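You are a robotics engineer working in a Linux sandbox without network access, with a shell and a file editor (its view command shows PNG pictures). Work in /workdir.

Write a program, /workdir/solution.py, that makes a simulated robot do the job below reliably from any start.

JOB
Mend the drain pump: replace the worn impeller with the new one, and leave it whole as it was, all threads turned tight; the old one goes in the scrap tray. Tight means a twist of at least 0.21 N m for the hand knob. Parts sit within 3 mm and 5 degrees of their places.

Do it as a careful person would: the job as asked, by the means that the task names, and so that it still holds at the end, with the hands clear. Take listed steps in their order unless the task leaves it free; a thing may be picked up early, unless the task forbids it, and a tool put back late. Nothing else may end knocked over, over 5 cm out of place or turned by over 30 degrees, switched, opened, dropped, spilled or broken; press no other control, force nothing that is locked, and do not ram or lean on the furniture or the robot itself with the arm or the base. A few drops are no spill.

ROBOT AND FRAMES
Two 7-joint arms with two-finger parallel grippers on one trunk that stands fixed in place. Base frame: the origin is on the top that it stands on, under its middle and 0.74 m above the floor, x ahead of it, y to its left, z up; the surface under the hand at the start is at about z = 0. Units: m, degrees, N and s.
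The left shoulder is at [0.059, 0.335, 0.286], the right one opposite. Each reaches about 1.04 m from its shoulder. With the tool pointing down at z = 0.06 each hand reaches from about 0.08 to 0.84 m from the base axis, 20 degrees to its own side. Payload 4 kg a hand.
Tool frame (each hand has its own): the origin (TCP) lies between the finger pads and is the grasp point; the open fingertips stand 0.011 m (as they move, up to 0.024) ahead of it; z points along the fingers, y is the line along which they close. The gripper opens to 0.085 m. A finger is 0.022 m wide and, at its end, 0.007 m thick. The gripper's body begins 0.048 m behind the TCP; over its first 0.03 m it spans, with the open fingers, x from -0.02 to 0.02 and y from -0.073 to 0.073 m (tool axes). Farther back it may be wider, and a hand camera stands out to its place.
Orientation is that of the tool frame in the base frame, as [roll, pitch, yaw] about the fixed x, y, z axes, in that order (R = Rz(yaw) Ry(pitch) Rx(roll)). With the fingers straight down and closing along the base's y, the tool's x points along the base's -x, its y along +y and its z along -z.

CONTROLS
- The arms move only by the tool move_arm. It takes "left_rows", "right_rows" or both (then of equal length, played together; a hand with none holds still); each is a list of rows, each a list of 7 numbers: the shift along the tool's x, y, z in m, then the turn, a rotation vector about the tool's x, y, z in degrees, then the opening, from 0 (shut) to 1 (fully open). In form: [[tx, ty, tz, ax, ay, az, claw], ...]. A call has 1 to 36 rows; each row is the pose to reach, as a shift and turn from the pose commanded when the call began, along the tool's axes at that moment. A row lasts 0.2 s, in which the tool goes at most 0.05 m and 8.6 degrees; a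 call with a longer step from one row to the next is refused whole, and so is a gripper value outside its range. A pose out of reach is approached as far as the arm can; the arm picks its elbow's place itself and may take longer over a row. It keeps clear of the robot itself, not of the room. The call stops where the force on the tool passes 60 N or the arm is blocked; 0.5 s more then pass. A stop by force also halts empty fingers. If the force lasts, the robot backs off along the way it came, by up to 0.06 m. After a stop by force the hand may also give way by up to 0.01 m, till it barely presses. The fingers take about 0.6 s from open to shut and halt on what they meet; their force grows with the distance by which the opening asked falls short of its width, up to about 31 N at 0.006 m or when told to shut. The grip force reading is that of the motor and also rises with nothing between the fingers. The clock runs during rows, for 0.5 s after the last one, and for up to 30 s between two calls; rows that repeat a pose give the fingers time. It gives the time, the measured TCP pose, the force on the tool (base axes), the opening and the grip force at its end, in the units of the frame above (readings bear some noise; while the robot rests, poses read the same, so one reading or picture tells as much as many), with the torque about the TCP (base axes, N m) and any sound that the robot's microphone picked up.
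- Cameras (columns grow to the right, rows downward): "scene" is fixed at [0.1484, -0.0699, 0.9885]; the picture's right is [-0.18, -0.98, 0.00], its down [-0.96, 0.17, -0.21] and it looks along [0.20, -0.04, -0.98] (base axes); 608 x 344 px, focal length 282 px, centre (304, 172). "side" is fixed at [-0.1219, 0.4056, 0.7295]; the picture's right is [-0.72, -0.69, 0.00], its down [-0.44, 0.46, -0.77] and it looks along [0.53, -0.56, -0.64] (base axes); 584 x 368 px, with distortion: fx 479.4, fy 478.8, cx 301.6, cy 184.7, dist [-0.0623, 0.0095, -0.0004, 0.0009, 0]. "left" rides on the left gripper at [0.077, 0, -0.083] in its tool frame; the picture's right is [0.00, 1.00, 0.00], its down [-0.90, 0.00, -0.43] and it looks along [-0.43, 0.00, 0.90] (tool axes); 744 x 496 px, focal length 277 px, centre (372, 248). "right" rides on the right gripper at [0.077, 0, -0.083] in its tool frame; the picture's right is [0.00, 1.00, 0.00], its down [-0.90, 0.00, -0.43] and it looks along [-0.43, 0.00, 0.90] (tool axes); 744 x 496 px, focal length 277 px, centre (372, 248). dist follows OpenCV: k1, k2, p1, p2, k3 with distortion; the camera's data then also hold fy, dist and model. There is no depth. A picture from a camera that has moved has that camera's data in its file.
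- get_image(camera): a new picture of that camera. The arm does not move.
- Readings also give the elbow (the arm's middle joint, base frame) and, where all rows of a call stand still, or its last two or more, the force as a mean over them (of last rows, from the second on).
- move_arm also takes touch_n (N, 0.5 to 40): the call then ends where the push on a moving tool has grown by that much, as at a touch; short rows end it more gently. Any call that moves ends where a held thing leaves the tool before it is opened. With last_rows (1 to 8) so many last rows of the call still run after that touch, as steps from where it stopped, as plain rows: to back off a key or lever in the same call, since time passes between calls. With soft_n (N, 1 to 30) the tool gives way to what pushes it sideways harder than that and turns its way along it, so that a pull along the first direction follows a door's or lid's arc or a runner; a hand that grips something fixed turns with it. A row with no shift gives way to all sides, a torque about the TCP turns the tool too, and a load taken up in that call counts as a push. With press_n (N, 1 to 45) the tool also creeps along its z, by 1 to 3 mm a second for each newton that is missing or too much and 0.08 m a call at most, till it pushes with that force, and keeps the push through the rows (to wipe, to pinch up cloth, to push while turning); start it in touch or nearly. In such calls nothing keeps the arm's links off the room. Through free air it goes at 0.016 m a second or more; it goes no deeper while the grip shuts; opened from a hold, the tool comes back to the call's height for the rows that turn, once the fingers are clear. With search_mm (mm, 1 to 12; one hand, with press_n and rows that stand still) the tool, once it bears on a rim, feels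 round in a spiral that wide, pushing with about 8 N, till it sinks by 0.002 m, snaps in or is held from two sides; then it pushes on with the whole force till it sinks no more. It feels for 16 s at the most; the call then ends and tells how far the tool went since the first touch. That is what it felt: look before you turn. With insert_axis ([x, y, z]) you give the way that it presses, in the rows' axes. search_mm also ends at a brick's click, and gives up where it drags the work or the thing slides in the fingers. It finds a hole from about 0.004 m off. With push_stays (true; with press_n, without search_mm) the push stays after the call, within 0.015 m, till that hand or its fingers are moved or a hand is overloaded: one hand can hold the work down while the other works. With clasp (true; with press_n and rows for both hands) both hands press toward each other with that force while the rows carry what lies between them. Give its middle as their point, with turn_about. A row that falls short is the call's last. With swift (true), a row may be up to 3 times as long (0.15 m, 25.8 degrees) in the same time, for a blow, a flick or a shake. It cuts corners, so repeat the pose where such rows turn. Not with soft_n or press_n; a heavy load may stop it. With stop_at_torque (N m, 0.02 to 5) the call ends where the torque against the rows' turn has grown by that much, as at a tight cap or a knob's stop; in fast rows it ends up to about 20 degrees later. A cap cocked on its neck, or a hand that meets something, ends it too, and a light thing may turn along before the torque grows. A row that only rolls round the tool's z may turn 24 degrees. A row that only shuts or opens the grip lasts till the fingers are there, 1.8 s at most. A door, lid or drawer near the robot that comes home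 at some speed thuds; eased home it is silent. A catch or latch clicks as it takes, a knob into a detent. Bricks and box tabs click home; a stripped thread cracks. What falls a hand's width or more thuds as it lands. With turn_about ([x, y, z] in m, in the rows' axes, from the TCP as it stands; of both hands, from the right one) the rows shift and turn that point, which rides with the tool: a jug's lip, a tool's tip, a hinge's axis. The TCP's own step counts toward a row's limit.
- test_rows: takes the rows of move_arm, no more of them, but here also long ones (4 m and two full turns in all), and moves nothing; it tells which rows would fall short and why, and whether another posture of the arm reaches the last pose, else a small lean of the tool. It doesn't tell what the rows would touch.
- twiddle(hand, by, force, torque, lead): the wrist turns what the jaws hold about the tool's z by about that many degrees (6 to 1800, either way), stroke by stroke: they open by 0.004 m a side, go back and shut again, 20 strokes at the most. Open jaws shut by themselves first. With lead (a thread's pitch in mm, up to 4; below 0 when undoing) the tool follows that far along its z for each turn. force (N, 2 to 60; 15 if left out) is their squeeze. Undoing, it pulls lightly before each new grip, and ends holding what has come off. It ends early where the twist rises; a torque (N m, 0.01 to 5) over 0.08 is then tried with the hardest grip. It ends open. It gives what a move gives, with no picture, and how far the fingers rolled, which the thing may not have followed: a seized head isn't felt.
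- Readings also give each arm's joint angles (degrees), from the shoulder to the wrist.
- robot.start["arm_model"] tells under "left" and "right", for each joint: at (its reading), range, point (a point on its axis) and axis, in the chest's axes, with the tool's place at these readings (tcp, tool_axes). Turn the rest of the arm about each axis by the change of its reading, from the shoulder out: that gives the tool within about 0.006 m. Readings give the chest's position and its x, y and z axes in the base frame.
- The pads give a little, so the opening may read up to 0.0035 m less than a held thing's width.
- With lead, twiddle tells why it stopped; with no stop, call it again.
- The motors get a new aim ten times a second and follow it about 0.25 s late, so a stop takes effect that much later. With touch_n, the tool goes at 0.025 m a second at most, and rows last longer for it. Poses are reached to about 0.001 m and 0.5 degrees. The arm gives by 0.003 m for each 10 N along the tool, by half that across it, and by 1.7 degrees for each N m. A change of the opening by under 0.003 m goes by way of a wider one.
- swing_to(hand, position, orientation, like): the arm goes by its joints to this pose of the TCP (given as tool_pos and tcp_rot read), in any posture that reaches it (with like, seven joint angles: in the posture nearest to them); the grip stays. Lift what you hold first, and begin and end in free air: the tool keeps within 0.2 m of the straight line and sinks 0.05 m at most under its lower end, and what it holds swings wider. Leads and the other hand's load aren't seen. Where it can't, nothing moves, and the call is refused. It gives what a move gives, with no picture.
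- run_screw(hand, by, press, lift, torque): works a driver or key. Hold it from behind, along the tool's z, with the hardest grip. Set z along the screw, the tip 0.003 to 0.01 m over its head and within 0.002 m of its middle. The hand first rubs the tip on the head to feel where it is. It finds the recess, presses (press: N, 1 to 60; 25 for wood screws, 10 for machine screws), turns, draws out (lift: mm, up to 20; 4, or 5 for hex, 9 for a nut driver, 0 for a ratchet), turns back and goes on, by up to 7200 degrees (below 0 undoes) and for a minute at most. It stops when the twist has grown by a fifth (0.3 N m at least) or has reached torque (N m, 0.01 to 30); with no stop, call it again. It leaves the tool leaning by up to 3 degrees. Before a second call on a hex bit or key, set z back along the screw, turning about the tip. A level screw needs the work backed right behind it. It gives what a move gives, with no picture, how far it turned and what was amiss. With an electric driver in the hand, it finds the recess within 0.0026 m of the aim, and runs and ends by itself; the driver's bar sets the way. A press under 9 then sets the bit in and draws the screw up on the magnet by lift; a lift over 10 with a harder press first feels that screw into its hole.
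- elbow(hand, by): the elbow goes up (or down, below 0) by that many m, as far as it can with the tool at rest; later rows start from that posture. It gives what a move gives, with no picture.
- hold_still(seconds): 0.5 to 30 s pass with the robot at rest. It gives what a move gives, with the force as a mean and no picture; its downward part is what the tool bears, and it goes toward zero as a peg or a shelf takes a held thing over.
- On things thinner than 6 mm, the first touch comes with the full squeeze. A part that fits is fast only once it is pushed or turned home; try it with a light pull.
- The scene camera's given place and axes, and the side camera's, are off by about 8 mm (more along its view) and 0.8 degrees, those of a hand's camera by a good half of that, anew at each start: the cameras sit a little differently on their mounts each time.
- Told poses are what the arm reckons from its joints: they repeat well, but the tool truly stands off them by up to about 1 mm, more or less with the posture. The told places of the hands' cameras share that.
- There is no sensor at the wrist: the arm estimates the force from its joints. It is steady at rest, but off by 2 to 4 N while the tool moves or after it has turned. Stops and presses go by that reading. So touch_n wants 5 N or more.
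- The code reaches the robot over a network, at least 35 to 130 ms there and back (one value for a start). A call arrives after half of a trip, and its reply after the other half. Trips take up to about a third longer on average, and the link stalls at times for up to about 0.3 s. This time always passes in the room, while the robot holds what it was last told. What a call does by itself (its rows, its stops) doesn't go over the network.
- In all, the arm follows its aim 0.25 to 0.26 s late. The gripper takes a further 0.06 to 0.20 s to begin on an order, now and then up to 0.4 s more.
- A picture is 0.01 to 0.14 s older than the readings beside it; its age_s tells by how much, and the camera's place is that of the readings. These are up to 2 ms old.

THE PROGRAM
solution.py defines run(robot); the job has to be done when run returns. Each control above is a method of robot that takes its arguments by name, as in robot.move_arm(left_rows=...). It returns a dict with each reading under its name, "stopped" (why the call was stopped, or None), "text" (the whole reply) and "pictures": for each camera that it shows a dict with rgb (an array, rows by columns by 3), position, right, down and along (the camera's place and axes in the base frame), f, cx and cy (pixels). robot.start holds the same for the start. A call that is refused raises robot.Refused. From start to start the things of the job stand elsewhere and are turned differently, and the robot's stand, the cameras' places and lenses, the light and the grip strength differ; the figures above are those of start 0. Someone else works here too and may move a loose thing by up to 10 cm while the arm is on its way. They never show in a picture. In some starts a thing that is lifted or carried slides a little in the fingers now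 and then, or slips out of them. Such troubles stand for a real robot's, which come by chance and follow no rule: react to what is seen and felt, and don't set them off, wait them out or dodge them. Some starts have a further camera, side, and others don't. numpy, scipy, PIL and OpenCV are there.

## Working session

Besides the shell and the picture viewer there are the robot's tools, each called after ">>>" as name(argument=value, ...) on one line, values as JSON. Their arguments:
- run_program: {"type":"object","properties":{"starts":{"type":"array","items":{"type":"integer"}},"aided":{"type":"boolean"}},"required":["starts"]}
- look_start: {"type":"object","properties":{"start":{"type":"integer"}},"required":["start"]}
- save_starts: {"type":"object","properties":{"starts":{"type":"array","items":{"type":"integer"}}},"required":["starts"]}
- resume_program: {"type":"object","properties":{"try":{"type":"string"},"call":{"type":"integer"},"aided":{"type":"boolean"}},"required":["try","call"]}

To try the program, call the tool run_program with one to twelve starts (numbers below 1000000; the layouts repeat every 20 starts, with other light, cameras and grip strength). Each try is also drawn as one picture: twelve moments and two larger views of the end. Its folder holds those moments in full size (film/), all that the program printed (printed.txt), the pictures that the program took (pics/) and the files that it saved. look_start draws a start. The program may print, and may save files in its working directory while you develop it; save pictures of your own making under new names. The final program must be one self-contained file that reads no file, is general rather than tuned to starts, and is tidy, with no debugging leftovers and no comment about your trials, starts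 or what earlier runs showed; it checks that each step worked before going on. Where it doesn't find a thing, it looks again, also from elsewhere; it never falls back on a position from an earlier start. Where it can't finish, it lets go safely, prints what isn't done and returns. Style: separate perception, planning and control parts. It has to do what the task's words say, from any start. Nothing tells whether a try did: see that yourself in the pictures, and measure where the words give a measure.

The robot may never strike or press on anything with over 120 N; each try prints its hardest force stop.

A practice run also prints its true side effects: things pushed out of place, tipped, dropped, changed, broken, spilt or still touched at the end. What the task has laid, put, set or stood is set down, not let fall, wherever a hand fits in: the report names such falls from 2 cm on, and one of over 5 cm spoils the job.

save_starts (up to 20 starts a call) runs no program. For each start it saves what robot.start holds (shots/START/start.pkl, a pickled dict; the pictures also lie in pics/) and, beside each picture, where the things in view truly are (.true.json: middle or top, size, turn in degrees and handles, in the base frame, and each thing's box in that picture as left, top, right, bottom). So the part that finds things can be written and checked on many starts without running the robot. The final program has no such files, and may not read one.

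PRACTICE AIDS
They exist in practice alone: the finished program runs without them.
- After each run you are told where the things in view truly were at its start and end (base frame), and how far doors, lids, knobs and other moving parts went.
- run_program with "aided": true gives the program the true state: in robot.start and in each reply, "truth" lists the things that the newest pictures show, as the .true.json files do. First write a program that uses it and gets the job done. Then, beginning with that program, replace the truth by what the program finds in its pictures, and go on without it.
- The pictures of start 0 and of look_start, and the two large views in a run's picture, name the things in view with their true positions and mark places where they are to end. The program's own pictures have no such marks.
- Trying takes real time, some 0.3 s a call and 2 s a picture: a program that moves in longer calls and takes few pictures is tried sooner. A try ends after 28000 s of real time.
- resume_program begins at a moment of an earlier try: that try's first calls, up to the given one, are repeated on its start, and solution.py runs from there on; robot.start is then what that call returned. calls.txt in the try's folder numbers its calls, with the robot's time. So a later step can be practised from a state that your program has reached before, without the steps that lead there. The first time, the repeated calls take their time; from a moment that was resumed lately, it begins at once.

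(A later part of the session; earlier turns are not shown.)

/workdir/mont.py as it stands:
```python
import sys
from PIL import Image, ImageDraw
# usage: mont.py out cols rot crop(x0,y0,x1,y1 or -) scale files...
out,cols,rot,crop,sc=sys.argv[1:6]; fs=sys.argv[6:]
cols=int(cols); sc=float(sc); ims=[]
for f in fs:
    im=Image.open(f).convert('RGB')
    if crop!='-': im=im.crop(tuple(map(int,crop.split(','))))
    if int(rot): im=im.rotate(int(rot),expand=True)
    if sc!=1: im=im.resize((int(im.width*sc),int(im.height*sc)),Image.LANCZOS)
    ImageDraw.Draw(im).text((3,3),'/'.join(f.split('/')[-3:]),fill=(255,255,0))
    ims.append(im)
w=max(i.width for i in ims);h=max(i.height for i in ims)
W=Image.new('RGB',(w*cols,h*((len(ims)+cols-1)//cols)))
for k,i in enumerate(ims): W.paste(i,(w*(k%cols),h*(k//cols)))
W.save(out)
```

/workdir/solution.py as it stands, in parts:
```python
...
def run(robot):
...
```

>>> run_program(starts=[200,201,202,203,204,205,206,207,208,209,210,211])

```text
start 200: the program ran to its end; ended at 880 s after 481 calls; force stops 0; side effects: none; picture: runs/023_start200/film.png
truly, at the start (base frame, m): new impeller middle [0.231, 0.039, 0.014], turned -157.0 degrees; pump housing middle [0.311, 0.0, 0.094], turned -90.0 degrees; clamp plate middle [0.325, 0.0, 0.108], turned -90.0 degrees; hand knob middle [0.325, 0.046, 0.116], turned -90.0 degrees; hand knob middle [0.325, -0.046, 0.116], turned -90.0 degrees; worn impeller middle [0.325, 0.0, 0.078], turned -90.0 degrees; bomba scrap top [0.383, -0.173, 0.004], turned 22.0 degrees; leaflet middle [0.588, -0.029, 0.133], turned -89.0 degrees; scrap tray middle [0.383, -0.173, 0.012], turned 22.0 degrees
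truly, at the end (base frame, m): new impeller middle [0.325, 0.0, 0.078], turned -180.0 degrees; pump housing middle [0.311, 0.001, 0.094], turned -90.0 degrees; clamp plate middle [0.324, 0.0, 0.108], turned -90.0 degrees; hand knob middle [0.325, 0.046, 0.116], turned 51.0 degrees; hand knob middle [0.325, -0.046, 0.116], turned 22.0 degrees; worn impeller middle [0.382, -0.174, 0.018], turned -98.0 degrees; bomba scrap top [0.383, -0.173, 0.004], turned 22.0 degrees; leaflet middle [0.588, -0.029, 0.133], turned -89.0 degrees; scrap tray middle [0.383, -0.173, 0.012], turned 22.0 degrees
The pump is mended.

start 201: the program ran to its end; ended at 918 s after 480 calls; force stops 0; side effects: none; picture: runs/023_start201/film.png
truly, at the start (base frame, m): new impeller middle [0.157, -0.036, 0.014], turned 21.0 degrees; pump housing middle [0.311, 0.1, 0.094], turned -90.0 degrees; clamp plate middle [0.325, 0.1, 0.108], turned -90.0 degrees; hand knob middle [0.325, 0.146, 0.116], turned -90.0 degrees; hand knob middle [0.325, 0.054, 0.116], turned -90.0 degrees; bomba scrap top [0.395, -0.19, 0.004], turned -90.0 degrees; leaflet middle [0.516, 0.133, 0.133], turned -77.0 degrees; scrap tray middle [0.395, -0.19, 0.012], turned -90.0 degrees
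truly, at the end (base frame, m): new impeller middle [0.325, 0.1, 0.078], turned 0.0 degrees; pump housing middle [0.311, 0.1, 0.094], turned -90.0 degrees; clamp plate middle [0.326, 0.1, 0.108], turned -90.0 degrees; hand knob middle [0.325, 0.146, 0.116], turned 23.0 degrees; hand knob middle [0.325, 0.054, 0.116], turned 65.0 degrees; worn impeller middle [0.397, -0.19, 0.018], turned -91.0 degrees; bomba scrap top [0.395, -0.19, 0.004], turned -90.0 degrees; leaflet middle [0.516, 0.133, 0.133], turned -77.0 degrees; scrap tray middle [0.395, -0.19, 0.012], turned -90.0 degrees
The pump is mended.

start 202: the program ran to its end; ended at 901 s after 486 calls; force stops 0; side effects: none; picture: runs/023_start202/film.png
truly, at the start (base frame, m): new impeller middle [0.19, 0.168, 0.014], turned 56.0 degrees; pump housing middle [0.261, 0.05, 0.094], turned -90.0 degrees; clamp plate middle [0.275, 0.05, 0.108], turned -90.0 degrees; hand knob middle [0.275, 0.096, 0.116], turned -90.0 degrees; hand knob middle [0.275, 0.004, 0.116], turned -90.0 degrees; bomba scrap top [0.327, -0.159, 0.004], turned -92.0 degrees; leaflet middle [0.517, -0.029, 0.133], turned -94.0 degrees; scrap tray middle [0.327, -0.159, 0.012], turned -92.0 degrees
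truly, at the end (base frame, m): new impeller middle [0.275, 0.05, 0.078], turned 90.0 degrees; pump housing middle [0.261, 0.05, 0.094], turned -90.0 degrees; clamp plate middle [0.276, 0.05, 0.108], turned -90.0 degrees; hand knob middle [0.275, 0.096, 0.116], turned 61.0 degrees; hand knob middle [0.275, 0.004, 0.116], turned 60.0 degrees; worn impeller middle [0.327, -0.158, 0.018], turned -92.0 degrees; bomba scrap top [0.327, -0.159, 0.004], turned -91.0 degrees; leaflet middle [0.517, -0.029, 0.133], turned -94.0 degrees; scrap tray middle [0.327, -0.159, 0.012], turned -91.0 degrees
The pump is mended.

start 203: the program ran to its end; ended at 905 s after 482 calls; force stops 0; side effects: none; picture: runs/023_start203/film.png
truly, at the start (base frame, m): new impeller middle [0.229, -0.178, 0.014], turned 99.0 degrees; pump housing middle [0.311, 0.0, 0.094], turned -90.0 degrees; clamp plate middle [0.325, 0.0, 0.108], turned -90.0 degrees; hand knob middle [0.325, 0.046, 0.116], turned -90.0 degrees; hand knob middle [0.325, -0.046, 0.116], turned -90.0 degrees; worn impeller middle [0.325, 0.0, 0.078], turned -90.0 degrees; bomba scrap top [0.395, -0.29, 0.004], turned -90.0 degrees; leaflet middle [0.54, 0.045, 0.133], turned -82.0 degrees; scrap tray middle [0.395, -0.29, 0.012], turned -90.0 degrees
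truly, at the end (base frame, m): new impeller middle [0.325, 0.0, 0.078], turned 90.0 degrees; pump housing middle [0.311, 0.0, 0.094], turned -90.0 degrees; clamp plate middle [0.325, 0.0, 0.108], turned -90.0 degrees; hand knob middle [0.325, 0.046, 0.116], turned 55.0 degrees; hand knob middle [0.325, -0.046, 0.116], turned 21.0 degrees; worn impeller middle [0.395, -0.29, 0.018], turned -120.0 degrees; bomba scrap top [0.395, -0.29, 0.004], turned -90.0 degrees; leaflet middle [0.54, 0.045, 0.133], turned -82.0 degrees
The pump is mended.

start 204: the program ran to its end; ended at 983 s after 513 calls; force stops 0; side effects: none; picture: runs/023_start204/film.png
truly, at the start (base frame, m): new impeller middle [0.42, 0.091, 0.014], turned 167.0 degrees; pump housing middle [0.311, 0.05, 0.094], turned -90.0 degrees; clamp plate middle [0.325, 0.05, 0.108], turned -90.0 degrees; hand knob middle [0.325, 0.096, 0.116], turned -90.0 degrees; hand knob middle [0.325, 0.004, 0.116], turned -90.0 degrees; bomba scrap top [0.389, -0.093, 0.004], turned 151.0 degrees; leaflet middle [0.602, 0.091, 0.133], turned -92.0 degrees; scrap tray middle [0.389, -0.093, 0.012], turned 151.0 degrees
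truly, at the end (base frame, m): new impeller middle [0.325, 0.05, 0.078], turned 178.0 degrees; pump housing middle [0.311, 0.051, 0.094], turned -90.0 degrees; clamp plate middle [0.325, 0.051, 0.108], turned -90.0 degrees; hand knob middle [0.325, 0.096, 0.116], turned 17.0 degrees; hand knob middle [0.325, 0.004, 0.116], turned 24.0 degrees; worn impeller middle [0.391, -0.092, 0.018], turned -89.0 degrees; bomba scrap top [0.389, -0.093, 0.004], turned 151.0 degrees; leaflet middle [0.602, 0.091, 0.133], turned -92.0 degrees; scrap tray middle [0.389, -0.093, 0.012], turned 151.0 degrees
The pump is mended.

start 205: the program ran to its end; ended at 952 s after 484 calls; force stops 0; side effects: none; picture: runs/023_start205/film.png
truly, at the start (base frame, m): new impeller middle [0.207, 0.273, 0.014], turned -177.0 degrees; pump housing middle [0.211, 0.15, 0.094], turned -90.0 degrees; clamp plate middle [0.225, 0.15, 0.108], turned -90.0 degrees; hand knob middle [0.225, 0.196, 0.116], turned -90.0 degrees; hand knob middle [0.225, 0.104, 0.116], turned -90.0 degrees; bomba scrap top [0.295, -0.14, 0.004], turned -90.0 degrees; leaflet middle [0.472, 0.176, 0.133], turned -101.0 degrees; scrap tray middle [0.295, -0.14, 0.012], turned -90.0 degrees
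truly, at the end (base frame, m): new impeller middle [0.225, 0.15, 0.078], turned -180.0 degrees; pump housing middle [0.211, 0.15, 0.094], turned -90.0 degrees; clamp plate middle [0.225, 0.15, 0.108], turned -90.0 degrees; hand knob middle [0.225, 0.196, 0.116], turned 36.0 degrees; hand knob middle [0.225, 0.104, 0.116], turned -138.0 degrees; worn impeller middle [0.296, -0.141, 0.018], turned -91.0 degrees; bomba scrap top [0.295, -0.14, 0.004], turned -90.0 degrees; leaflet middle [0.472, 0.176, 0.133], turned -101.0 degrees; scrap tray middle [0.295, -0.14, 0.012], turned -90.0 degrees
The pump is mended.

start 206: the program ran to its end; ended at 928 s after 490 calls; force stops 0; side effects: none; picture: runs/023_start206/film.png
truly, at the start (base frame, m): new impeller middle [0.133, 0.067, 0.014], turned -173.0 degrees; pump housing middle [0.261, 0.15, 0.094], turned -90.0 degrees; clamp plate middle [0.275, 0.15, 0.108], turned -90.0 degrees; hand knob middle [0.275, 0.196, 0.116], turned -90.0 degrees; hand knob middle [0.275, 0.104, 0.116], turned -90.0 degrees; bomba scrap top [0.345, -0.14, 0.004], turned -90.0 degrees; scrap tray middle [0.345, -0.14, 0.012], turned -90.0 degrees; leaflet middle [0.499, 0.233, 0.133], turned -72.0 degrees
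truly, at the end (base frame, m): new impeller middle [0.275, 0.15, 0.078], turned 180.0 degrees; pump housing middle [0.261, 0.15, 0.094], turned -90.0 degrees; clamp plate middle [0.275, 0.151, 0.108], turned -90.0 degrees; hand knob middle [0.275, 0.196, 0.116], turned 29.0 degrees; hand knob middle [0.275, 0.104, 0.116], turned -13.0 degrees; worn impeller middle [0.345, -0.14, 0.018], turned -90.0 degrees; bomba scrap top [0.345, -0.14, 0.004], turned -90.0 degrees; leaflet middle [0.499, 0.233, 0.133], turned -72.0 degrees; scrap tray middle [0.345, -0.14, 0.012], turned -90.0 degrees
The pump is mended.

start 207: the program ran to its end; ended at 905 s after 489 calls; force stops 0; side effects: none; picture: runs/023_start207/film.png
truly, at the start (base frame, m): new impeller middle [0.214, 0.091, 0.014], turned 125.0 degrees; pump housing middle [0.311, 0.1, 0.094], turned -90.0 degrees; clamp plate middle [0.325, 0.1, 0.108], turned -90.0 degrees; hand knob middle [0.325, 0.146, 0.116], turned -90.0 degrees; hand knob middle [0.325, 0.054, 0.116], turned -90.0 degrees; bomba scrap top [0.395, -0.19, 0.004], turned -90.0 degrees; leaflet middle [0.599, 0.102, 0.133], turned -94.0 degrees; scrap tray middle [0.395, -0.19, 0.012], turned -90.0 degrees
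truly, at the end (base frame, m): new impeller middle [0.325, 0.1, 0.078], turned 90.0 degrees; pump housing middle [0.311, 0.1, 0.094], turned -90.0 degrees; clamp plate middle [0.326, 0.1, 0.108], turned -90.0 degrees; hand knob middle [0.325, 0.146, 0.116], turned -12.0 degrees; hand knob middle [0.325, 0.054, 0.116], turned 53.0 degrees; worn impeller middle [0.396, -0.191, 0.018], turned -91.0 degrees; bomba scrap top [0.395, -0.19, 0.004], turned -90.0 degrees; leaflet middle [0.599, 0.102, 0.133], turned -94.0 degrees; scrap tray middle [0.395, -0.19, 0.012], turned -90.0 degrees
The pump is mended.

start 208: the program ran to its end; ended at 980 s after 527 calls; force stops 0; side effects: none; picture: runs/023_start208/film.png
truly, at the start (base frame, m): new impeller middle [0.412, -0.019, 0.014], turned 37.0 degrees; pump housing middle [0.311, 0.15, 0.094], turned -90.0 degrees; clamp plate middle [0.325, 0.15, 0.108], turned -90.0 degrees; hand knob middle [0.325, 0.196, 0.116], turned -90.0 degrees; hand knob middle [0.325, 0.104, 0.116], turned -90.0 degrees; worn impeller middle [0.325, 0.15, 0.078], turned -90.0 degrees; bomba scrap top [0.395, -0.14, 0.004], turned -90.0 degrees; scrap tray middle [0.395, -0.14, 0.012], turned -90.0 degrees; leaflet middle [0.499, 0.249, 0.133], turned -89.0 degrees
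truly, at the end (base frame, m): new impeller middle [0.325, 0.15, 0.078], turned 0.0 degrees; pump housing middle [0.311, 0.15, 0.094], turned -90.0 degrees; clamp plate middle [0.325, 0.15, 0.108], turned -90.0 degrees; hand knob middle [0.325, 0.196, 0.116], turned 27.0 degrees; hand knob middle [0.325, 0.104, 0.116], turned 58.0 degrees; worn impeller middle [0.395, -0.14, 0.018], turned -90.0 degrees; bomba scrap top [0.395, -0.14, 0.004], turned -90.0 degrees; scrap tray middle [0.395, -0.14, 0.012], turned -90.0 degrees; leaflet middle [0.499, 0.249, 0.133], turned -89.0 degrees
Setback: the new impeller doesn't sit true
The pump is mended.

start 209: the program ran to its end; ended at 907 s after 485 calls; force stops 0; side effects: none; picture: runs/023_start209/film.png
truly, at the start (base frame, m): new impeller middle [0.346, 0.003, 0.014], turned 48.0 degrees; pump housing middle [0.311, 0.15, 0.094], turned -90.0 degrees; clamp plate middle [0.325, 0.15, 0.108], turned -90.0 degrees; hand knob middle [0.325, 0.196, 0.116], turned -90.0 degrees; hand knob middle [0.325, 0.104, 0.116], turned -90.0 degrees; worn impeller middle [0.325, 0.15, 0.078], turned -90.0 degrees; bomba scrap top [0.198, -0.065, 0.004], turned -162.0 degrees; leaflet middle [0.541, 0.135, 0.133], turned -86.0 degrees; scrap tray middle [0.198, -0.065, 0.012], turned -162.0 degrees
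truly, at the end (base frame, m): new impeller middle [0.325, 0.15, 0.078], turned 90.0 degrees; pump housing middle [0.311, 0.151, 0.094], turned -90.0 degrees; clamp plate middle [0.325, 0.151, 0.108], turned -90.0 degrees; hand knob middle [0.325, 0.196, 0.116], turned 27.0 degrees; hand knob middle [0.325, 0.104, 0.116], turned 53.0 degrees; worn impeller middle [0.198, -0.064, 0.018], turned -102.0 degrees; bomba scrap top [0.198, -0.065, 0.004], turned -162.0 degrees; leaflet middle [0.541, 0.135, 0.133], turned -86.0 degrees; scrap tray middle [0.198, -0.065, 0.012], turned -162.0 degrees
The pump is mended.

start 210: the program ran to its end; ended at 1041 s after 537 calls; force stops 0; side effects: none; picture: runs/023_start210/film.png
truly, at the start (base frame, m): new impeller middle [0.225, 0.03, 0.014], turned -44.0 degrees; pump housing middle [0.211, 0.15, 0.094], turned -90.0 degrees; clamp plate middle [0.225, 0.15, 0.108], turned -90.0 degrees; hand knob middle [0.225, 0.196, 0.116], turned -90.0 degrees; hand knob middle [0.225, 0.104, 0.116], turned -90.0 degrees; bomba scrap top [0.295, -0.14, 0.004], turned -90.0 degrees; leaflet middle [0.443, 0.208, 0.133], turned -80.0 degrees; scrap tray middle [0.295, -0.14, 0.012], turned -90.0 degrees
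truly, at the end (base frame, m): new impeller middle [0.225, 0.15, 0.078], turned 0.0 degrees; pump housing middle [0.211, 0.151, 0.094], turned -90.0 degrees; clamp plate middle [0.226, 0.15, 0.108], turned -90.0 degrees; hand knob middle [0.225, 0.196, 0.116], turned 139.0 degrees; hand knob middle [0.225, 0.104, 0.116], turned -159.0 degrees; worn impeller middle [0.295, -0.14, 0.018], turned -91.0 degrees; bomba scrap top [0.295, -0.14, 0.004], turned -90.0 degrees; leaflet middle [0.443, 0.208, 0.133], turned -80.0 degrees; scrap tray middle [0.295, -0.14, 0.012], turned -90.0 degrees
Setback: the part has slipped out of the fingers
The pump is mended.

start 211: the program ran to its end; ended at 893 s after 487 calls; force stops 0; side effects: none; picture: runs/023_start211/film.png
truly, at the start (base frame, m): new impeller middle [0.135, -0.05, 0.014], turned 177.0 degrees; pump housing middle [0.311, 0.1, 0.094], turned -90.0 degrees; clamp plate middle [0.325, 0.1, 0.108], turned -90.0 degrees; hand knob middle [0.325, 0.146, 0.116], turned -90.0 degrees; hand knob middle [0.325, 0.054, 0.116], turned -90.0 degrees; worn impeller middle [0.325, 0.1, 0.078], turned -90.0 degrees; bomba scrap top [0.395, -0.19, 0.004], turned -90.0 degrees; scrap tray middle [0.395, -0.19, 0.012], turned -90.0 degrees; leaflet middle [0.575, 0.177, 0.133], turned -81.0 degrees
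truly, at the end (base frame, m): new impeller middle [0.325, 0.1, 0.078], turned -179.0 degrees; pump housing middle [0.311, 0.1, 0.094], turned -90.0 degrees; clamp plate middle [0.325, 0.1, 0.108], turned -90.0 degrees; hand knob middle [0.325, 0.146, 0.116], turned 22.0 degrees; hand knob middle [0.325, 0.054, 0.116], turned 12.0 degrees; worn impeller middle [0.394, -0.19, 0.018], turned -91.0 degrees; bomba scrap top [0.395, -0.19, 0.004], turned -90.0 degrees; leaflet middle [0.575, 0.177, 0.133], turned -81.0 degrees; scrap tray middle [0.395, -0.19, 0.012], turned -90.0 degrees
The pump is mended.
```

```bash
cd /workdir; ls runs/023_start210; grep -i twiddle runs/023_start210/calls.txt | cut -c1-300; for s in runs/023_start2*; do echo $s $(grep -ci twiddle $s/calls.txt); done; grep -n -i "left the\|slip" runs/023_start210/calls.txt | cut -c1-300; cat runs/023_start210/printed.txt; grep -h twist_tight runs/022_start20/log.txt | cut -c100-420
```

```text
calls.txt
film
film.png
pics
printed.txt
solution.py
498 956.8 s twiddle
505 978.8 s twiddle
512 997.9 s twiddle
519 1016.6 s twiddle
runs/023_start200 3
runs/023_start201 3
runs/023_start202 4
runs/023_start203 3
runs/023_start204 4
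runs/023_start205 3
runs/023_start206 4
runs/023_start207 4
runs/023_start208 4
runs/023_start209 4
runs/023_start210 4
runs/023_start211 4
Setback: the part has slipped out of the fingers
The pump is mended.
, 32, 27, 98, -17, 54, 54] fingers rolled: 21.0 strokes: 2 stopped: the twist at the wrist rose to the torque asked for
68, 24, 28, 112, -15, 47, 61] fingers rolled: 11.0 strokes: 2 stopped: the twist at the wrist rose to the torque asked for
 [67, 31, 18, 98, -12, 52, 81] fingers rolled: 1.0 strokes: 2 stopped: the twist at the wrist rose to the torque asked for
```

View /workdir/runs/023_start210/film.png

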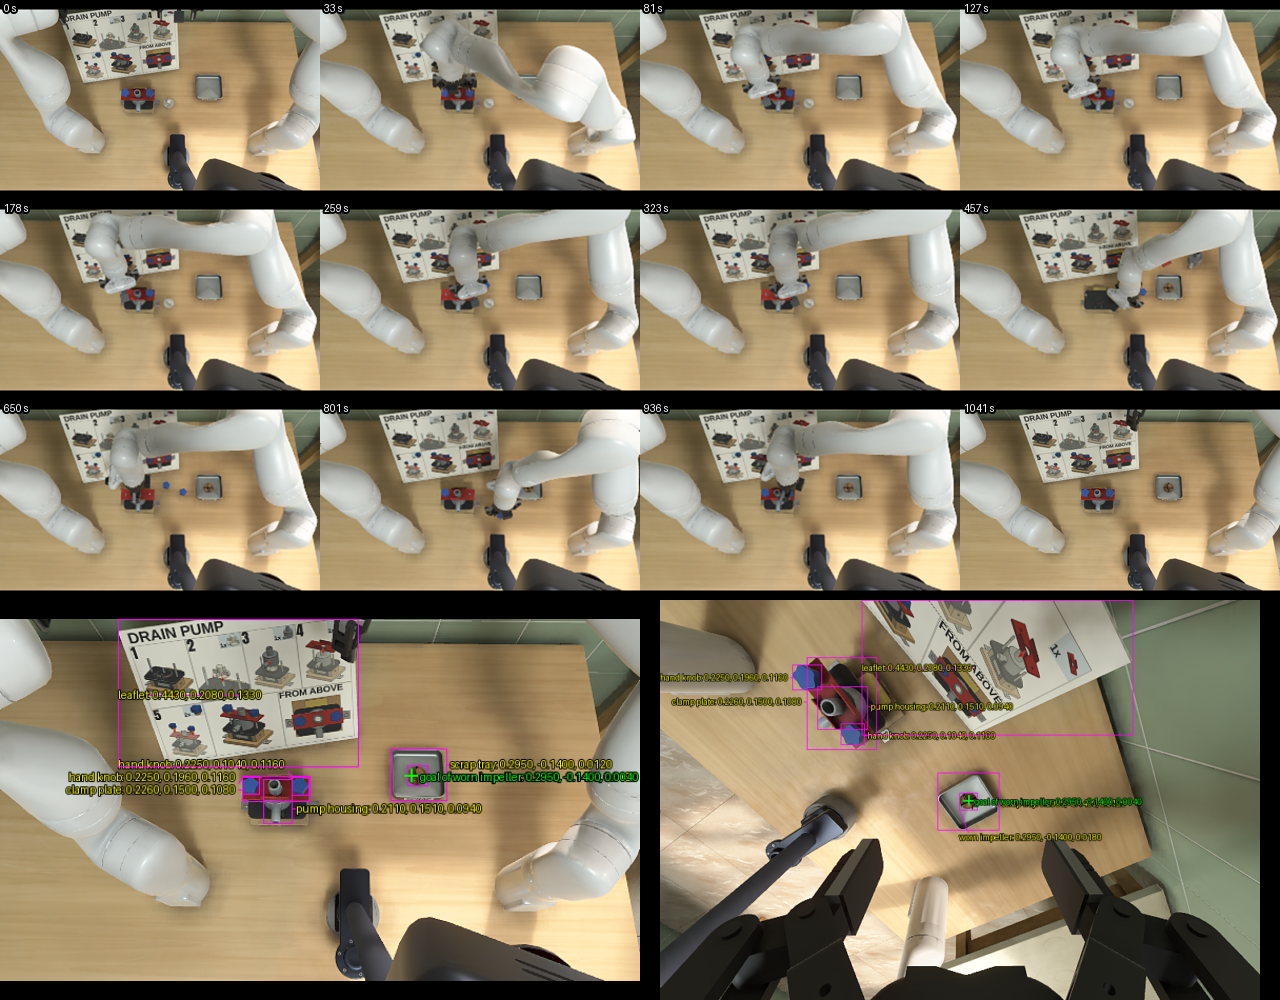

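```bash
cd /workdir && printf '\n\n' >> src/e_planning.py && sed -i '$ d' src/d_scene.py && ./build.sh final && python - <<'E'
import re
s=open('/workdir/solution.py').read()
for m in re.finditer(r'(\n+)# =====+\n# (\w.*)\n# ===',s): print(len(m.group(1)),m.group(2))
E
grep -n "swing" runs/023_start210/calls.txt; grep -n "get_image\|swing" runs/023_start210/calls.txt | awk '{printf "%s:%s ",NR,$2} /swing/{printf "SWING "}'; ls runs/023_start210/pics | grep png | tr '\n' ' '
```

```text
1588 solution.py
3 Geometry
3 What the things look like.  Each origin lies in the middle of the thing's foot.
3 Perception
3 Planning
3 Control
3 The job
7:7 7.3 s swing_to
308:308 539.8 s swing_to
537:537 1041.2 s swing_to
1:7.3 SWING 2:10.7 3:19.5 4:23.1 5:28.1 6:33.3 7:38.4 8:55.3 9:190.3 10:192.9 11:203.2 12:337.7 13:340.5 14:347.0 15:371.9 16:375.0 17:383.4 18:409.2 19:412.3 20:419.1 21:434.9 22:436.6 23:444.4 24:444.9 25:447.7 26:452.9 27:456.7 28:466.5 29:474.5 30:477.4 31:483.7 32:487.9 33:502.7 34:512.3 35:515.4 36:524.2 37:527.8 38:539.8 SWING 39:546.2 40:554.6 41:562.9 42:573.0 43:579.7 44:586.5 45:623.4 46:627.0 47:641.7 48:650.5 49:653.5 50:658.2 51:661.7 52:671.4 53:677.7 54:688.6 55:698.7 56:790.2 57:795.0 58:799.6 59:803.2 60:814.3 61:820.2 62:832.5 63:843.4 64:940.5 65:960.6 66:982.2 67:1001.3 68:1021.0 69:1021.2 70:1026.7 71:1031.8 72:1041.2 SWING 000_left.png 000_right.png 000_scene.png 000_side.png 013_right.png 018_right.png 023_right.png 028_right.png 033_right.png 038_right.png 043_right.png 123_right.png 126_right.png 131_right.png 202_right.png 206_right.png 211_right.png 225_right.png 228_right.png 233_right.png 248_right.png 251_right.png 256_right.png 267_right.png 270_right.png 276_right.png 277_right.png 280_right.png 285_right.png 290_right.png 297_right.png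 303_right.png 306_right.png 312_right.png 316_right.png 323_right.png 330_right.png 333_right.png 338_right.png 342_right.png 355_right.png 359_right.png 363_right.png 368_right.png 372_right.png 376_right.png 382_right.png 386_right.png 393_right.png 400_right.png 403_right.png 408_right.png 412_right.png 418_right.png 424_right.png 432_right.png 436_right.png 472_right.png 477_right.png 482_right.png 487_right.png 493_right.png 499_right.png 507_right.png 513_right.png 548_right.png 555_right.png 562_right.png 570_right.png 577_right.png 578_right.png 582_right.png 586_right.png 
```

```bash
cd /workdir && P=runs/023_start210/pics; python mont.py v/m3.png 2 0 - 0.8 $P/338_right.png $P/342_right.png $P/355_right.png $P/372_right.png
```

```text
(no output)
```

View /workdir/v/m3.png

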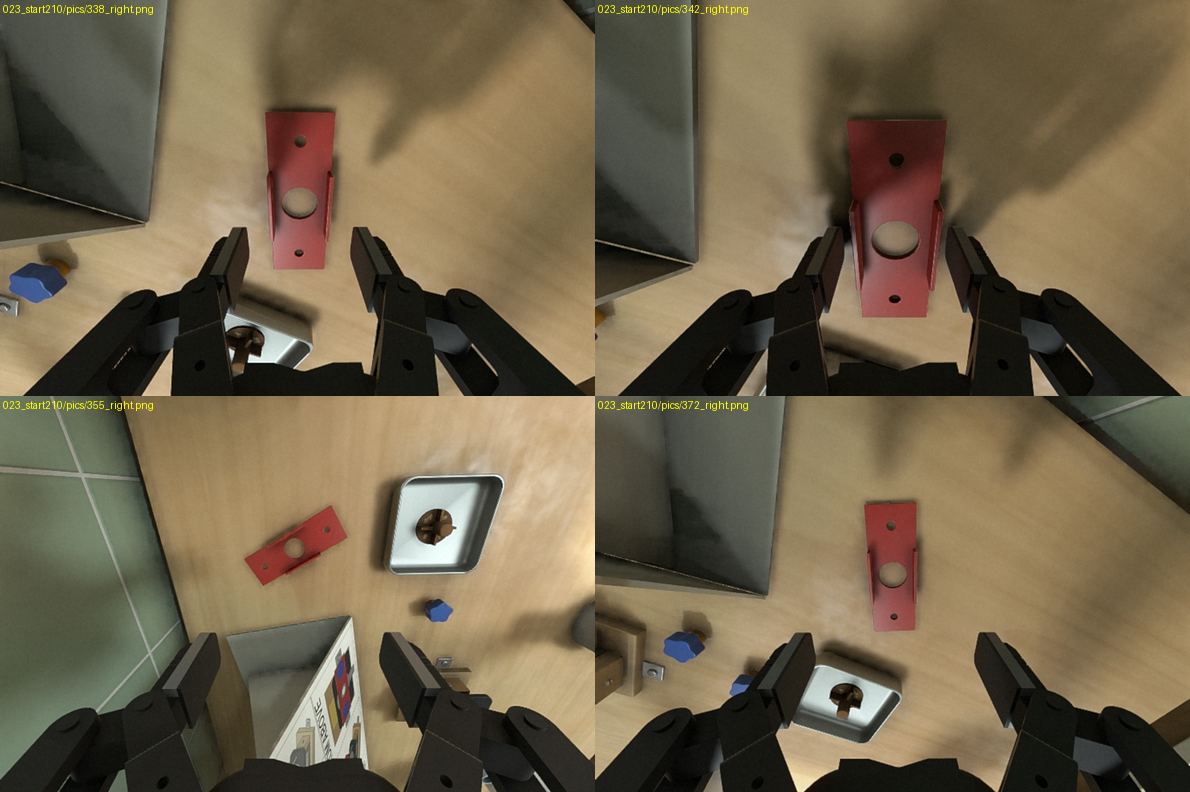

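>>> run_program(starts=[212,213,214,215,216,217,218,219,220,221,222,223])

```text
start 212: the program ran to its end; ended at 900 s after 480 calls; force stops 0; side effects: none; picture: runs/024_start212/film.png
truly, at the start (base frame, m): new impeller middle [0.268, -0.022, 0.014], turned 98.0 degrees; pump housing middle [0.311, 0.1, 0.094], turned -90.0 degrees; clamp plate middle [0.325, 0.1, 0.108], turned -90.0 degrees; hand knob middle [0.325, 0.146, 0.116], turned -90.0 degrees; hand knob middle [0.325, 0.054, 0.116], turned -90.0 degrees; bomba scrap top [0.395, -0.19, 0.004], turned -90.0 degrees; leaflet middle [0.521, 0.111, 0.133], turned -89.0 degrees; scrap tray middle [0.395, -0.19, 0.012], turned -90.0 degrees
truly, at the end (base frame, m): new impeller middle [0.325, 0.1, 0.078], turned 90.0 degrees; pump housing middle [0.311, 0.1, 0.094], turned -90.0 degrees; clamp plate middle [0.326, 0.1, 0.108], turned -90.0 degrees; hand knob middle [0.325, 0.146, 0.116], turned 23.0 degrees; hand knob middle [0.325, 0.054, 0.116], turned 63.0 degrees; worn impeller middle [0.395, -0.19, 0.018], turned -91.0 degrees; bomba scrap top [0.395, -0.19, 0.004], turned -90.0 degrees; leaflet middle [0.521, 0.111, 0.133], turned -89.0 degrees; scrap tray middle [0.395, -0.19, 0.012], turned -90.0 degrees
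The pump is mended.

start 213: the program ran to its end; ended at 914 s after 481 calls; force stops 0; side effects: none; picture: runs/024_start213/film.png
truly, at the start (base frame, m): new impeller middle [0.271, -0.124, 0.014], turned 113.0 degrees; pump housing middle [0.311, 0.05, 0.094], turned -90.0 degrees; clamp plate middle [0.325, 0.05, 0.108], turned -90.0 degrees; hand knob middle [0.325, 0.096, 0.116], turned -90.0 degrees; hand knob middle [0.325, 0.004, 0.116], turned -90.0 degrees; bomba scrap top [0.375, -0.162, 0.004], turned 3.0 degrees; leaflet middle [0.573, 0.104, 0.133], turned -87.0 degrees; scrap tray middle [0.375, -0.162, 0.012], turned 3.0 degrees
truly, at the end (base frame, m): new impeller middle [0.325, 0.05, 0.078], turned 89.0 degrees; pump housing middle [0.31, 0.051, 0.094], turned -90.0 degrees; clamp plate middle [0.325, 0.05, 0.108], turned -90.0 degrees; hand knob middle [0.325, 0.096, 0.116], turned -13.0 degrees; hand knob middle [0.325, 0.004, 0.116], turned 23.0 degrees; worn impeller middle [0.376, -0.163, 0.018], turned -88.0 degrees; bomba scrap top [0.375, -0.162, 0.004], turned 3.0 degrees; leaflet middle [0.573, 0.104, 0.133], turned -87.0 degrees; scrap tray middle [0.375, -0.162, 0.012], turned 3.0 degrees
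The pump is mended.

start 214: the program ran to its end; ended at 978 s after 508 calls; force stops 0; side effects: none; picture: runs/024_start214/film.png
truly, at the start (base frame, m): new impeller middle [0.188, 0.134, 0.014], turned 58.0 degrees; pump housing middle [0.311, 0.1, 0.094], turned -90.0 degrees; clamp plate middle [0.325, 0.1, 0.108], turned -90.0 degrees; hand knob middle [0.325, 0.146, 0.116], turned -90.0 degrees; hand knob middle [0.325, 0.054, 0.116], turned -90.0 degrees; worn impeller middle [0.325, 0.1, 0.078], turned -90.0 degrees; bomba scrap top [0.259, -0.082, 0.004], turned 100.0 degrees; scrap tray middle [0.259, -0.082, 0.012], turned 100.0 degrees; leaflet middle [0.518, 0.213, 0.133], turned -96.0 degrees
truly, at the end (base frame, m): new impeller middle [0.325, 0.1, 0.078], turned 90.0 degrees; pump housing middle [0.311, 0.101, 0.094], turned -90.0 degrees; clamp plate middle [0.325, 0.1, 0.108], turned -90.0 degrees; hand knob middle [0.325, 0.146, 0.116], turned 23.0 degrees; hand knob middle [0.325, 0.054, 0.116], turned 65.0 degrees; worn impeller middle [0.259, -0.083, 0.018], turned -81.0 degrees; bomba scrap top [0.259, -0.082, 0.004], turned 100.0 degrees; leaflet middle [0.518, 0.213, 0.133], turned -96.0 degrees; scrap tray middle [0.259, -0.082, 0.012], turned 100.0 degrees
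Setback: the part has slipped out of the fingers
The pump is mended.

start 215: the program ran to its end; ended at 890 s after 478 calls; force stops 0; side effects: none; picture: runs/024_start215/film.png
truly, at the start (base frame, m): new impeller middle [0.318, 0.018, 0.014], turned 116.0 degrees; pump housing middle [0.311, 0.2, 0.094], turned -90.0 degrees; clamp plate middle [0.325, 0.2, 0.108], turned -90.0 degrees; hand knob middle [0.325, 0.246, 0.116], turned -90.0 degrees; hand knob middle [0.325, 0.154, 0.116], turned -90.0 degrees; bomba scrap top [0.189, -0.036, 0.004], turned 168.0 degrees; leaflet middle [0.592, 0.211, 0.133], turned -93.0 degrees; scrap tray middle [0.189, -0.036, 0.012], turned 168.0 degrees
truly, at the end (base frame, m): new impeller middle [0.325, 0.2, 0.078], turned 90.0 degrees; pump housing middle [0.311, 0.2, 0.094], turned -90.0 degrees; clamp plate middle [0.325, 0.201, 0.108], turned -90.0 degrees; hand knob middle [0.325, 0.246, 0.116], turned 21.0 degrees; hand knob middle [0.325, 0.154, 0.116], turned 3.0 degrees; worn impeller middle [0.189, -0.036, 0.018], turned -102.0 degrees; bomba scrap top [0.189, -0.036, 0.004], turned 168.0 degrees; scrap tray middle [0.189, -0.036, 0.012], turned 168.0 degrees; leaflet middle [0.592, 0.211, 0.133], turned -93.0 degrees
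The pump is mended.

start 216: the program ran to its end; ended at 960 s after 488 calls; force stops 0; side effects: none; picture: runs/024_start216/film.png
truly, at the start (base frame, m): new impeller middle [0.222, -0.045, 0.014], turned 161.0 degrees; pump housing middle [0.311, 0.1, 0.094], turned -90.0 degrees; clamp plate middle [0.325, 0.1, 0.108], turned -90.0 degrees; hand knob middle [0.325, 0.146, 0.116], turned -90.0 degrees; hand knob middle [0.325, 0.054, 0.116], turned -90.0 degrees; worn impeller middle [0.325, 0.1, 0.078], turned -90.0 degrees; bomba scrap top [0.395, -0.19, 0.004], turned -90.0 degrees; scrap tray middle [0.395, -0.19, 0.012], turned -90.0 degrees; leaflet middle [0.585, 0.153, 0.133], turned -100.0 degrees
truly, at the end (base frame, m): new impeller middle [0.325, 0.1, 0.078], turned 180.0 degrees; pump housing middle [0.311, 0.1, 0.094], turned -90.0 degrees; clamp plate middle [0.325, 0.101, 0.108], turned -90.0 degrees; hand knob middle [0.325, 0.146, 0.116], turned 15.0 degrees; hand knob middle [0.325, 0.054, 0.116], turned 15.0 degrees; worn impeller middle [0.397, -0.188, 0.018], turned -90.0 degrees; bomba scrap top [0.395, -0.19, 0.004], turned -90.0 degrees; leaflet middle [0.585, 0.153, 0.133], turned -100.0 degrees; scrap tray middle [0.395, -0.19, 0.012], turned -90.0 degrees
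The pump is mended.

start 217: the program ran to its end; ended at 919 s after 492 calls; force stops 0; side effects: none; picture: runs/024_start217/film.png
truly, at the start (base frame, m): new impeller middle [0.399, 0.13, 0.014], turned 95.0 degrees; pump housing middle [0.311, 0.0, 0.094], turned -90.0 degrees; clamp plate middle [0.325, 0.0, 0.108], turned -90.0 degrees; hand knob middle [0.325, 0.046, 0.116], turned -90.0 degrees; hand knob middle [0.325, -0.046, 0.116], turned -90.0 degrees; worn impeller middle [0.325, 0.0, 0.078], turned -90.0 degrees; bomba scrap top [0.371, -0.149, 0.004], turned 68.0 degrees; scrap tray middle [0.371, -0.149, 0.012], turned 68.0 degrees; leaflet middle [0.592, -0.098, 0.133], turned -89.0 degrees
truly, at the end (base frame, m): new impeller middle [0.325, 0.0, 0.078], turned 90.0 degrees; pump housing middle [0.31, 0.0, 0.094], turned -92.0 degrees; clamp plate middle [0.325, 0.0, 0.108], turned -90.0 degrees; hand knob middle [0.325, 0.046, 0.116], turned 47.0 degrees; hand knob middle [0.325, -0.046, 0.116], turned 53.0 degrees; worn impeller middle [0.371, -0.149, 0.018], turned -83.0 degrees; bomba scrap top [0.371, -0.149, 0.004], turned 68.0 degrees; leaflet middle [0.592, -0.098, 0.133], turned -89.0 degrees; scrap tray middle [0.371, -0.149, 0.012], turned 68.0 degrees
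The pump is mended.

start 218: the program ran to its end; ended at 897 s after 478 calls; force stops 0; side effects: none; picture: runs/024_start218/film.png
truly, at the start (base frame, m): new impeller middle [0.185, -0.076, 0.014], turned 83.0 degrees; pump housing middle [0.311, 0.15, 0.094], turned -90.0 degrees; clamp plate middle [0.325, 0.15, 0.108], turned -90.0 degrees; hand knob middle [0.325, 0.196, 0.116], turned -90.0 degrees; hand knob middle [0.325, 0.104, 0.116], turned -90.0 degrees; bomba scrap top [0.395, -0.14, 0.004], turned -90.0 degrees; scrap tray middle [0.395, -0.14, 0.012], turned -90.0 degrees; leaflet middle [0.621, 0.08, 0.133], turned -90.0 degrees
truly, at the end (base frame, m): new impeller middle [0.325, 0.15, 0.078], turned 90.0 degrees; pump housing middle [0.311, 0.15, 0.094], turned -90.0 degrees; clamp plate middle [0.326, 0.15, 0.108], turned -90.0 degrees; hand knob middle [0.325, 0.196, 0.116], turned 24.0 degrees; hand knob middle [0.325, 0.104, 0.116], turned 70.0 degrees; worn impeller middle [0.395, -0.14, 0.018], turned -92.0 degrees; bomba scrap top [0.395, -0.14, 0.004], turned -90.0 degrees; leaflet middle [0.621, 0.08, 0.133], turned -90.0 degrees; scrap tray middle [0.395, -0.14, 0.012], turned -90.0 degrees
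The pump is mended.

start 219: the program ran to its end; ended at 937 s after 494 calls; force stops 0; side effects: none; picture: runs/024_start219/film.png
truly, at the start (base frame, m): new impeller middle [0.367, -0.116, 0.014], turned -119.0 degrees; pump housing middle [0.261, 0.2, 0.094], turned -90.0 degrees; clamp plate middle [0.275, 0.2, 0.108], turned -90.0 degrees; hand knob middle [0.275, 0.246, 0.116], turned -90.0 degrees; hand knob middle [0.275, 0.154, 0.116], turned -90.0 degrees; bomba scrap top [0.342, 0.04, 0.004], turned 138.0 degrees; scrap tray middle [0.342, 0.04, 0.012], turned 138.0 degrees; leaflet middle [0.555, 0.198, 0.133], turned -94.0 degrees
truly, at the end (base frame, m): new impeller middle [0.275, 0.2, 0.078], turned -90.0 degrees; pump housing middle [0.261, 0.2, 0.094], turned -90.0 degrees; clamp plate middle [0.275, 0.201, 0.108], turned -90.0 degrees; hand knob middle [0.275, 0.246, 0.116], turned 29.0 degrees; hand knob middle [0.275, 0.154, 0.116], turned -13.0 degrees; worn impeller middle [0.343, 0.04, 0.018], turned -104.0 degrees; bomba scrap top [0.342, 0.04, 0.004], turned 138.0 degrees; scrap tray middle [0.342, 0.04, 0.012], turned 138.0 degrees; leaflet middle [0.555, 0.198, 0.133], turned -94.0 degrees
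The pump is mended.

start 220: the program ran to its end; ended at 930 s after 494 calls; force stops 0; side effects: none; picture: runs/024_start220/film.png
truly, at the start (base frame, m): new impeller middle [0.231, 0.039, 0.014], turned -157.0 degrees; pump housing middle [0.311, 0.0, 0.094], turned -90.0 degrees; clamp plate middle [0.325, 0.0, 0.108], turned -90.0 degrees; hand knob middle [0.325, 0.046, 0.116], turned -90.0 degrees; hand knob middle [0.325, -0.046, 0.116], turned -90.0 degrees; bomba scrap top [0.383, -0.173, 0.004], turned 22.0 degrees; scrap tray middle [0.383, -0.173, 0.012], turned 22.0 degrees; leaflet middle [0.588, -0.029, 0.133], turned -89.0 degrees
truly, at the end (base frame, m): new impeller middle [0.325, 0.0, 0.078], turned 179.0 degrees; pump housing middle [0.311, 0.0, 0.094], turned -90.0 degrees; clamp plate middle [0.325, 0.0, 0.108], turned -90.0 degrees; hand knob middle [0.325, 0.046, 0.116], turned 34.0 degrees; hand knob middle [0.325, -0.046, 0.116], turned 0.0 degrees; worn impeller middle [0.382, -0.174, 0.018], turned -98.0 degrees; bomba scrap top [0.383, -0.173, 0.004], turned 22.0 degrees; leaflet middle [0.588, -0.029, 0.133], turned -89.0 degrees; scrap tray middle [0.383, -0.173, 0.012], turned 22.0 degrees
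The pump is mended.

start 221: the program ran to its end; ended at 1048 s after 562 calls; force stops 0; side effects: none; picture: runs/024_start221/film.png
truly, at the start (base frame, m): new impeller middle [0.157, -0.036, 0.014], turned 21.0 degrees; pump housing middle [0.311, 0.1, 0.094], turned -90.0 degrees; clamp plate middle [0.325, 0.1, 0.108], turned -90.0 degrees; hand knob middle [0.325, 0.146, 0.116], turned -90.0 degrees; hand knob middle [0.325, 0.054, 0.116], turned -90.0 degrees; bomba scrap top [0.395, -0.19, 0.004], turned -90.0 degrees; leaflet middle [0.516, 0.133, 0.133], turned -77.0 degrees; scrap tray middle [0.395, -0.19, 0.012], turned -90.0 degrees
truly, at the end (base frame, m): new impeller middle [0.325, 0.101, 0.078], turned -1.0 degrees; pump housing middle [0.311, 0.101, 0.094], turned -90.0 degrees; clamp plate middle [0.325, 0.101, 0.108], turned -90.0 degrees; hand knob middle [0.325, 0.146, 0.116], turned 24.0 degrees; hand knob middle [0.325, 0.054, 0.116], turned 32.0 degrees; worn impeller middle [0.395, -0.19, 0.018], turned -90.0 degrees; bomba scrap top [0.395, -0.19, 0.004], turned -90.0 degrees; leaflet middle [0.516, 0.133, 0.133], turned -77.0 degrees; scrap tray middle [0.395, -0.19, 0.012], turned -90.0 degrees
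Setback: the new impeller doesn't sit true
Setback: the part has slipped out of the fingers
The pump is mended.

start 222: the program ran to its end; ended at 935 s after 478 calls; force stops 0; side effects: none; picture: runs/024_start222/film.png
truly, at the start (base frame, m): new impeller middle [0.19, 0.168, 0.014], turned 56.0 degrees; pump housing middle [0.261, 0.05, 0.094], turned -90.0 degrees; clamp plate middle [0.275, 0.05, 0.108], turned -90.0 degrees; hand knob middle [0.275, 0.096, 0.116], turned -90.0 degrees; hand knob middle [0.275, 0.004, 0.116], turned -90.0 degrees; bomba scrap top [0.327, -0.159, 0.004], turned -92.0 degrees; leaflet middle [0.517, -0.029, 0.133], turned -94.0 degrees; scrap tray middle [0.327, -0.159, 0.012], turned -92.0 degrees
truly, at the end (base frame, m): new impeller middle [0.275, 0.05, 0.078], turned 90.0 degrees; pump housing middle [0.261, 0.05, 0.094], turned -90.0 degrees; clamp plate middle [0.275, 0.05, 0.108], turned -90.0 degrees; hand knob middle [0.275, 0.096, 0.116], turned 62.0 degrees; hand knob middle [0.275, 0.004, 0.116], turned 61.0 degrees; worn impeller middle [0.327, -0.158, 0.018], turned -92.0 degrees; bomba scrap top [0.327, -0.159, 0.004], turned -92.0 degrees; leaflet middle [0.517, -0.029, 0.133], turned -94.0 degrees; scrap tray middle [0.327, -0.159, 0.012], turned -92.0 degrees
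The pump is mended.

start 223: the program ran to its end; ended at 905 s after 487 calls; force stops 0; side effects: none; picture: runs/024_start223/film.png
truly, at the start (base frame, m): new impeller middle [0.229, -0.178, 0.014], turned 99.0 degrees; pump housing middle [0.311, 0.0, 0.094], turned -90.0 degrees; clamp plate middle [0.325, 0.0, 0.108], turned -90.0 degrees; hand knob middle [0.325, 0.046, 0.116], turned -90.0 degrees; hand knob middle [0.325, -0.046, 0.116], turned -90.0 degrees; worn impeller middle [0.325, 0.0, 0.078], turned -90.0 degrees; bomba scrap top [0.395, -0.29, 0.004], turned -90.0 degrees; leaflet middle [0.54, 0.045, 0.133], turned -82.0 degrees; scrap tray middle [0.395, -0.29, 0.012], turned -90.0 degrees
truly, at the end (base frame, m): new impeller middle [0.325, 0.001, 0.078], turned 90.0 degrees; pump housing middle [0.311, 0.0, 0.094], turned -90.0 degrees; clamp plate middle [0.325, -0.001, 0.108], turned -90.0 degrees; hand knob middle [0.325, 0.046, 0.116], turned 56.0 degrees; hand knob middle [0.325, -0.046, 0.116], turned 10.0 degrees; worn impeller middle [0.396, -0.291, 0.018], turned -120.0 degrees; bomba scrap top [0.395, -0.29, 0.004], turned -90.0 degrees; leaflet middle [0.54, 0.045, 0.133], turned -82.0 degrees
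The pump is mended.
```

```bash
cd /workdir && cp solution.py final_024.py && rm -rf src_024 && cp -r src src_024 && python - <<'E'
import glob,subprocess
fs=[]
for s in (214,221):
    d=f'runs/024_start{s}'; L=[l.split() for l in open(d+'/calls.txt')]; P=sorted(glob.glob(d+'/pics/*_right.png'))[1:]; k=0
    for l in L[8:-1]:
        if l[3]=='get_image': k+=1
        if l[3]=='swing_to': print(s,l,P[k-1],P[k]); fs+=[P[k-2],P[k-1],P[k]]
subprocess.run(['python','mont.py','v/m4.png','3','0','-','0.7',*fs])
E
for s in 213 215 220; do tail -1 runs/024_start$s/calls.txt; done; ls e*.py
```

```text
214 ['189', '382.2', 's', 'swing_to'] runs/024_start214/pics/213_right.png runs/024_start214/pics/229_right.png
221 ['272', '475.2', 's', 'swing_to'] runs/024_start221/pics/306_right.png runs/024_start221/pics/316_right.png
221 ['350', '577.3', 's', 'swing_to'] runs/024_start221/pics/382_right.png runs/024_start221/pics/398_right.png
481 914.2 s swing_to
478 889.9 s swing_to
494 930.4 s swing_to
e1.py
e10.py
e2.py
e3.py
e4.py
e5.py
e6.py
e7.py
e8.py
e9.py
ed.py
```

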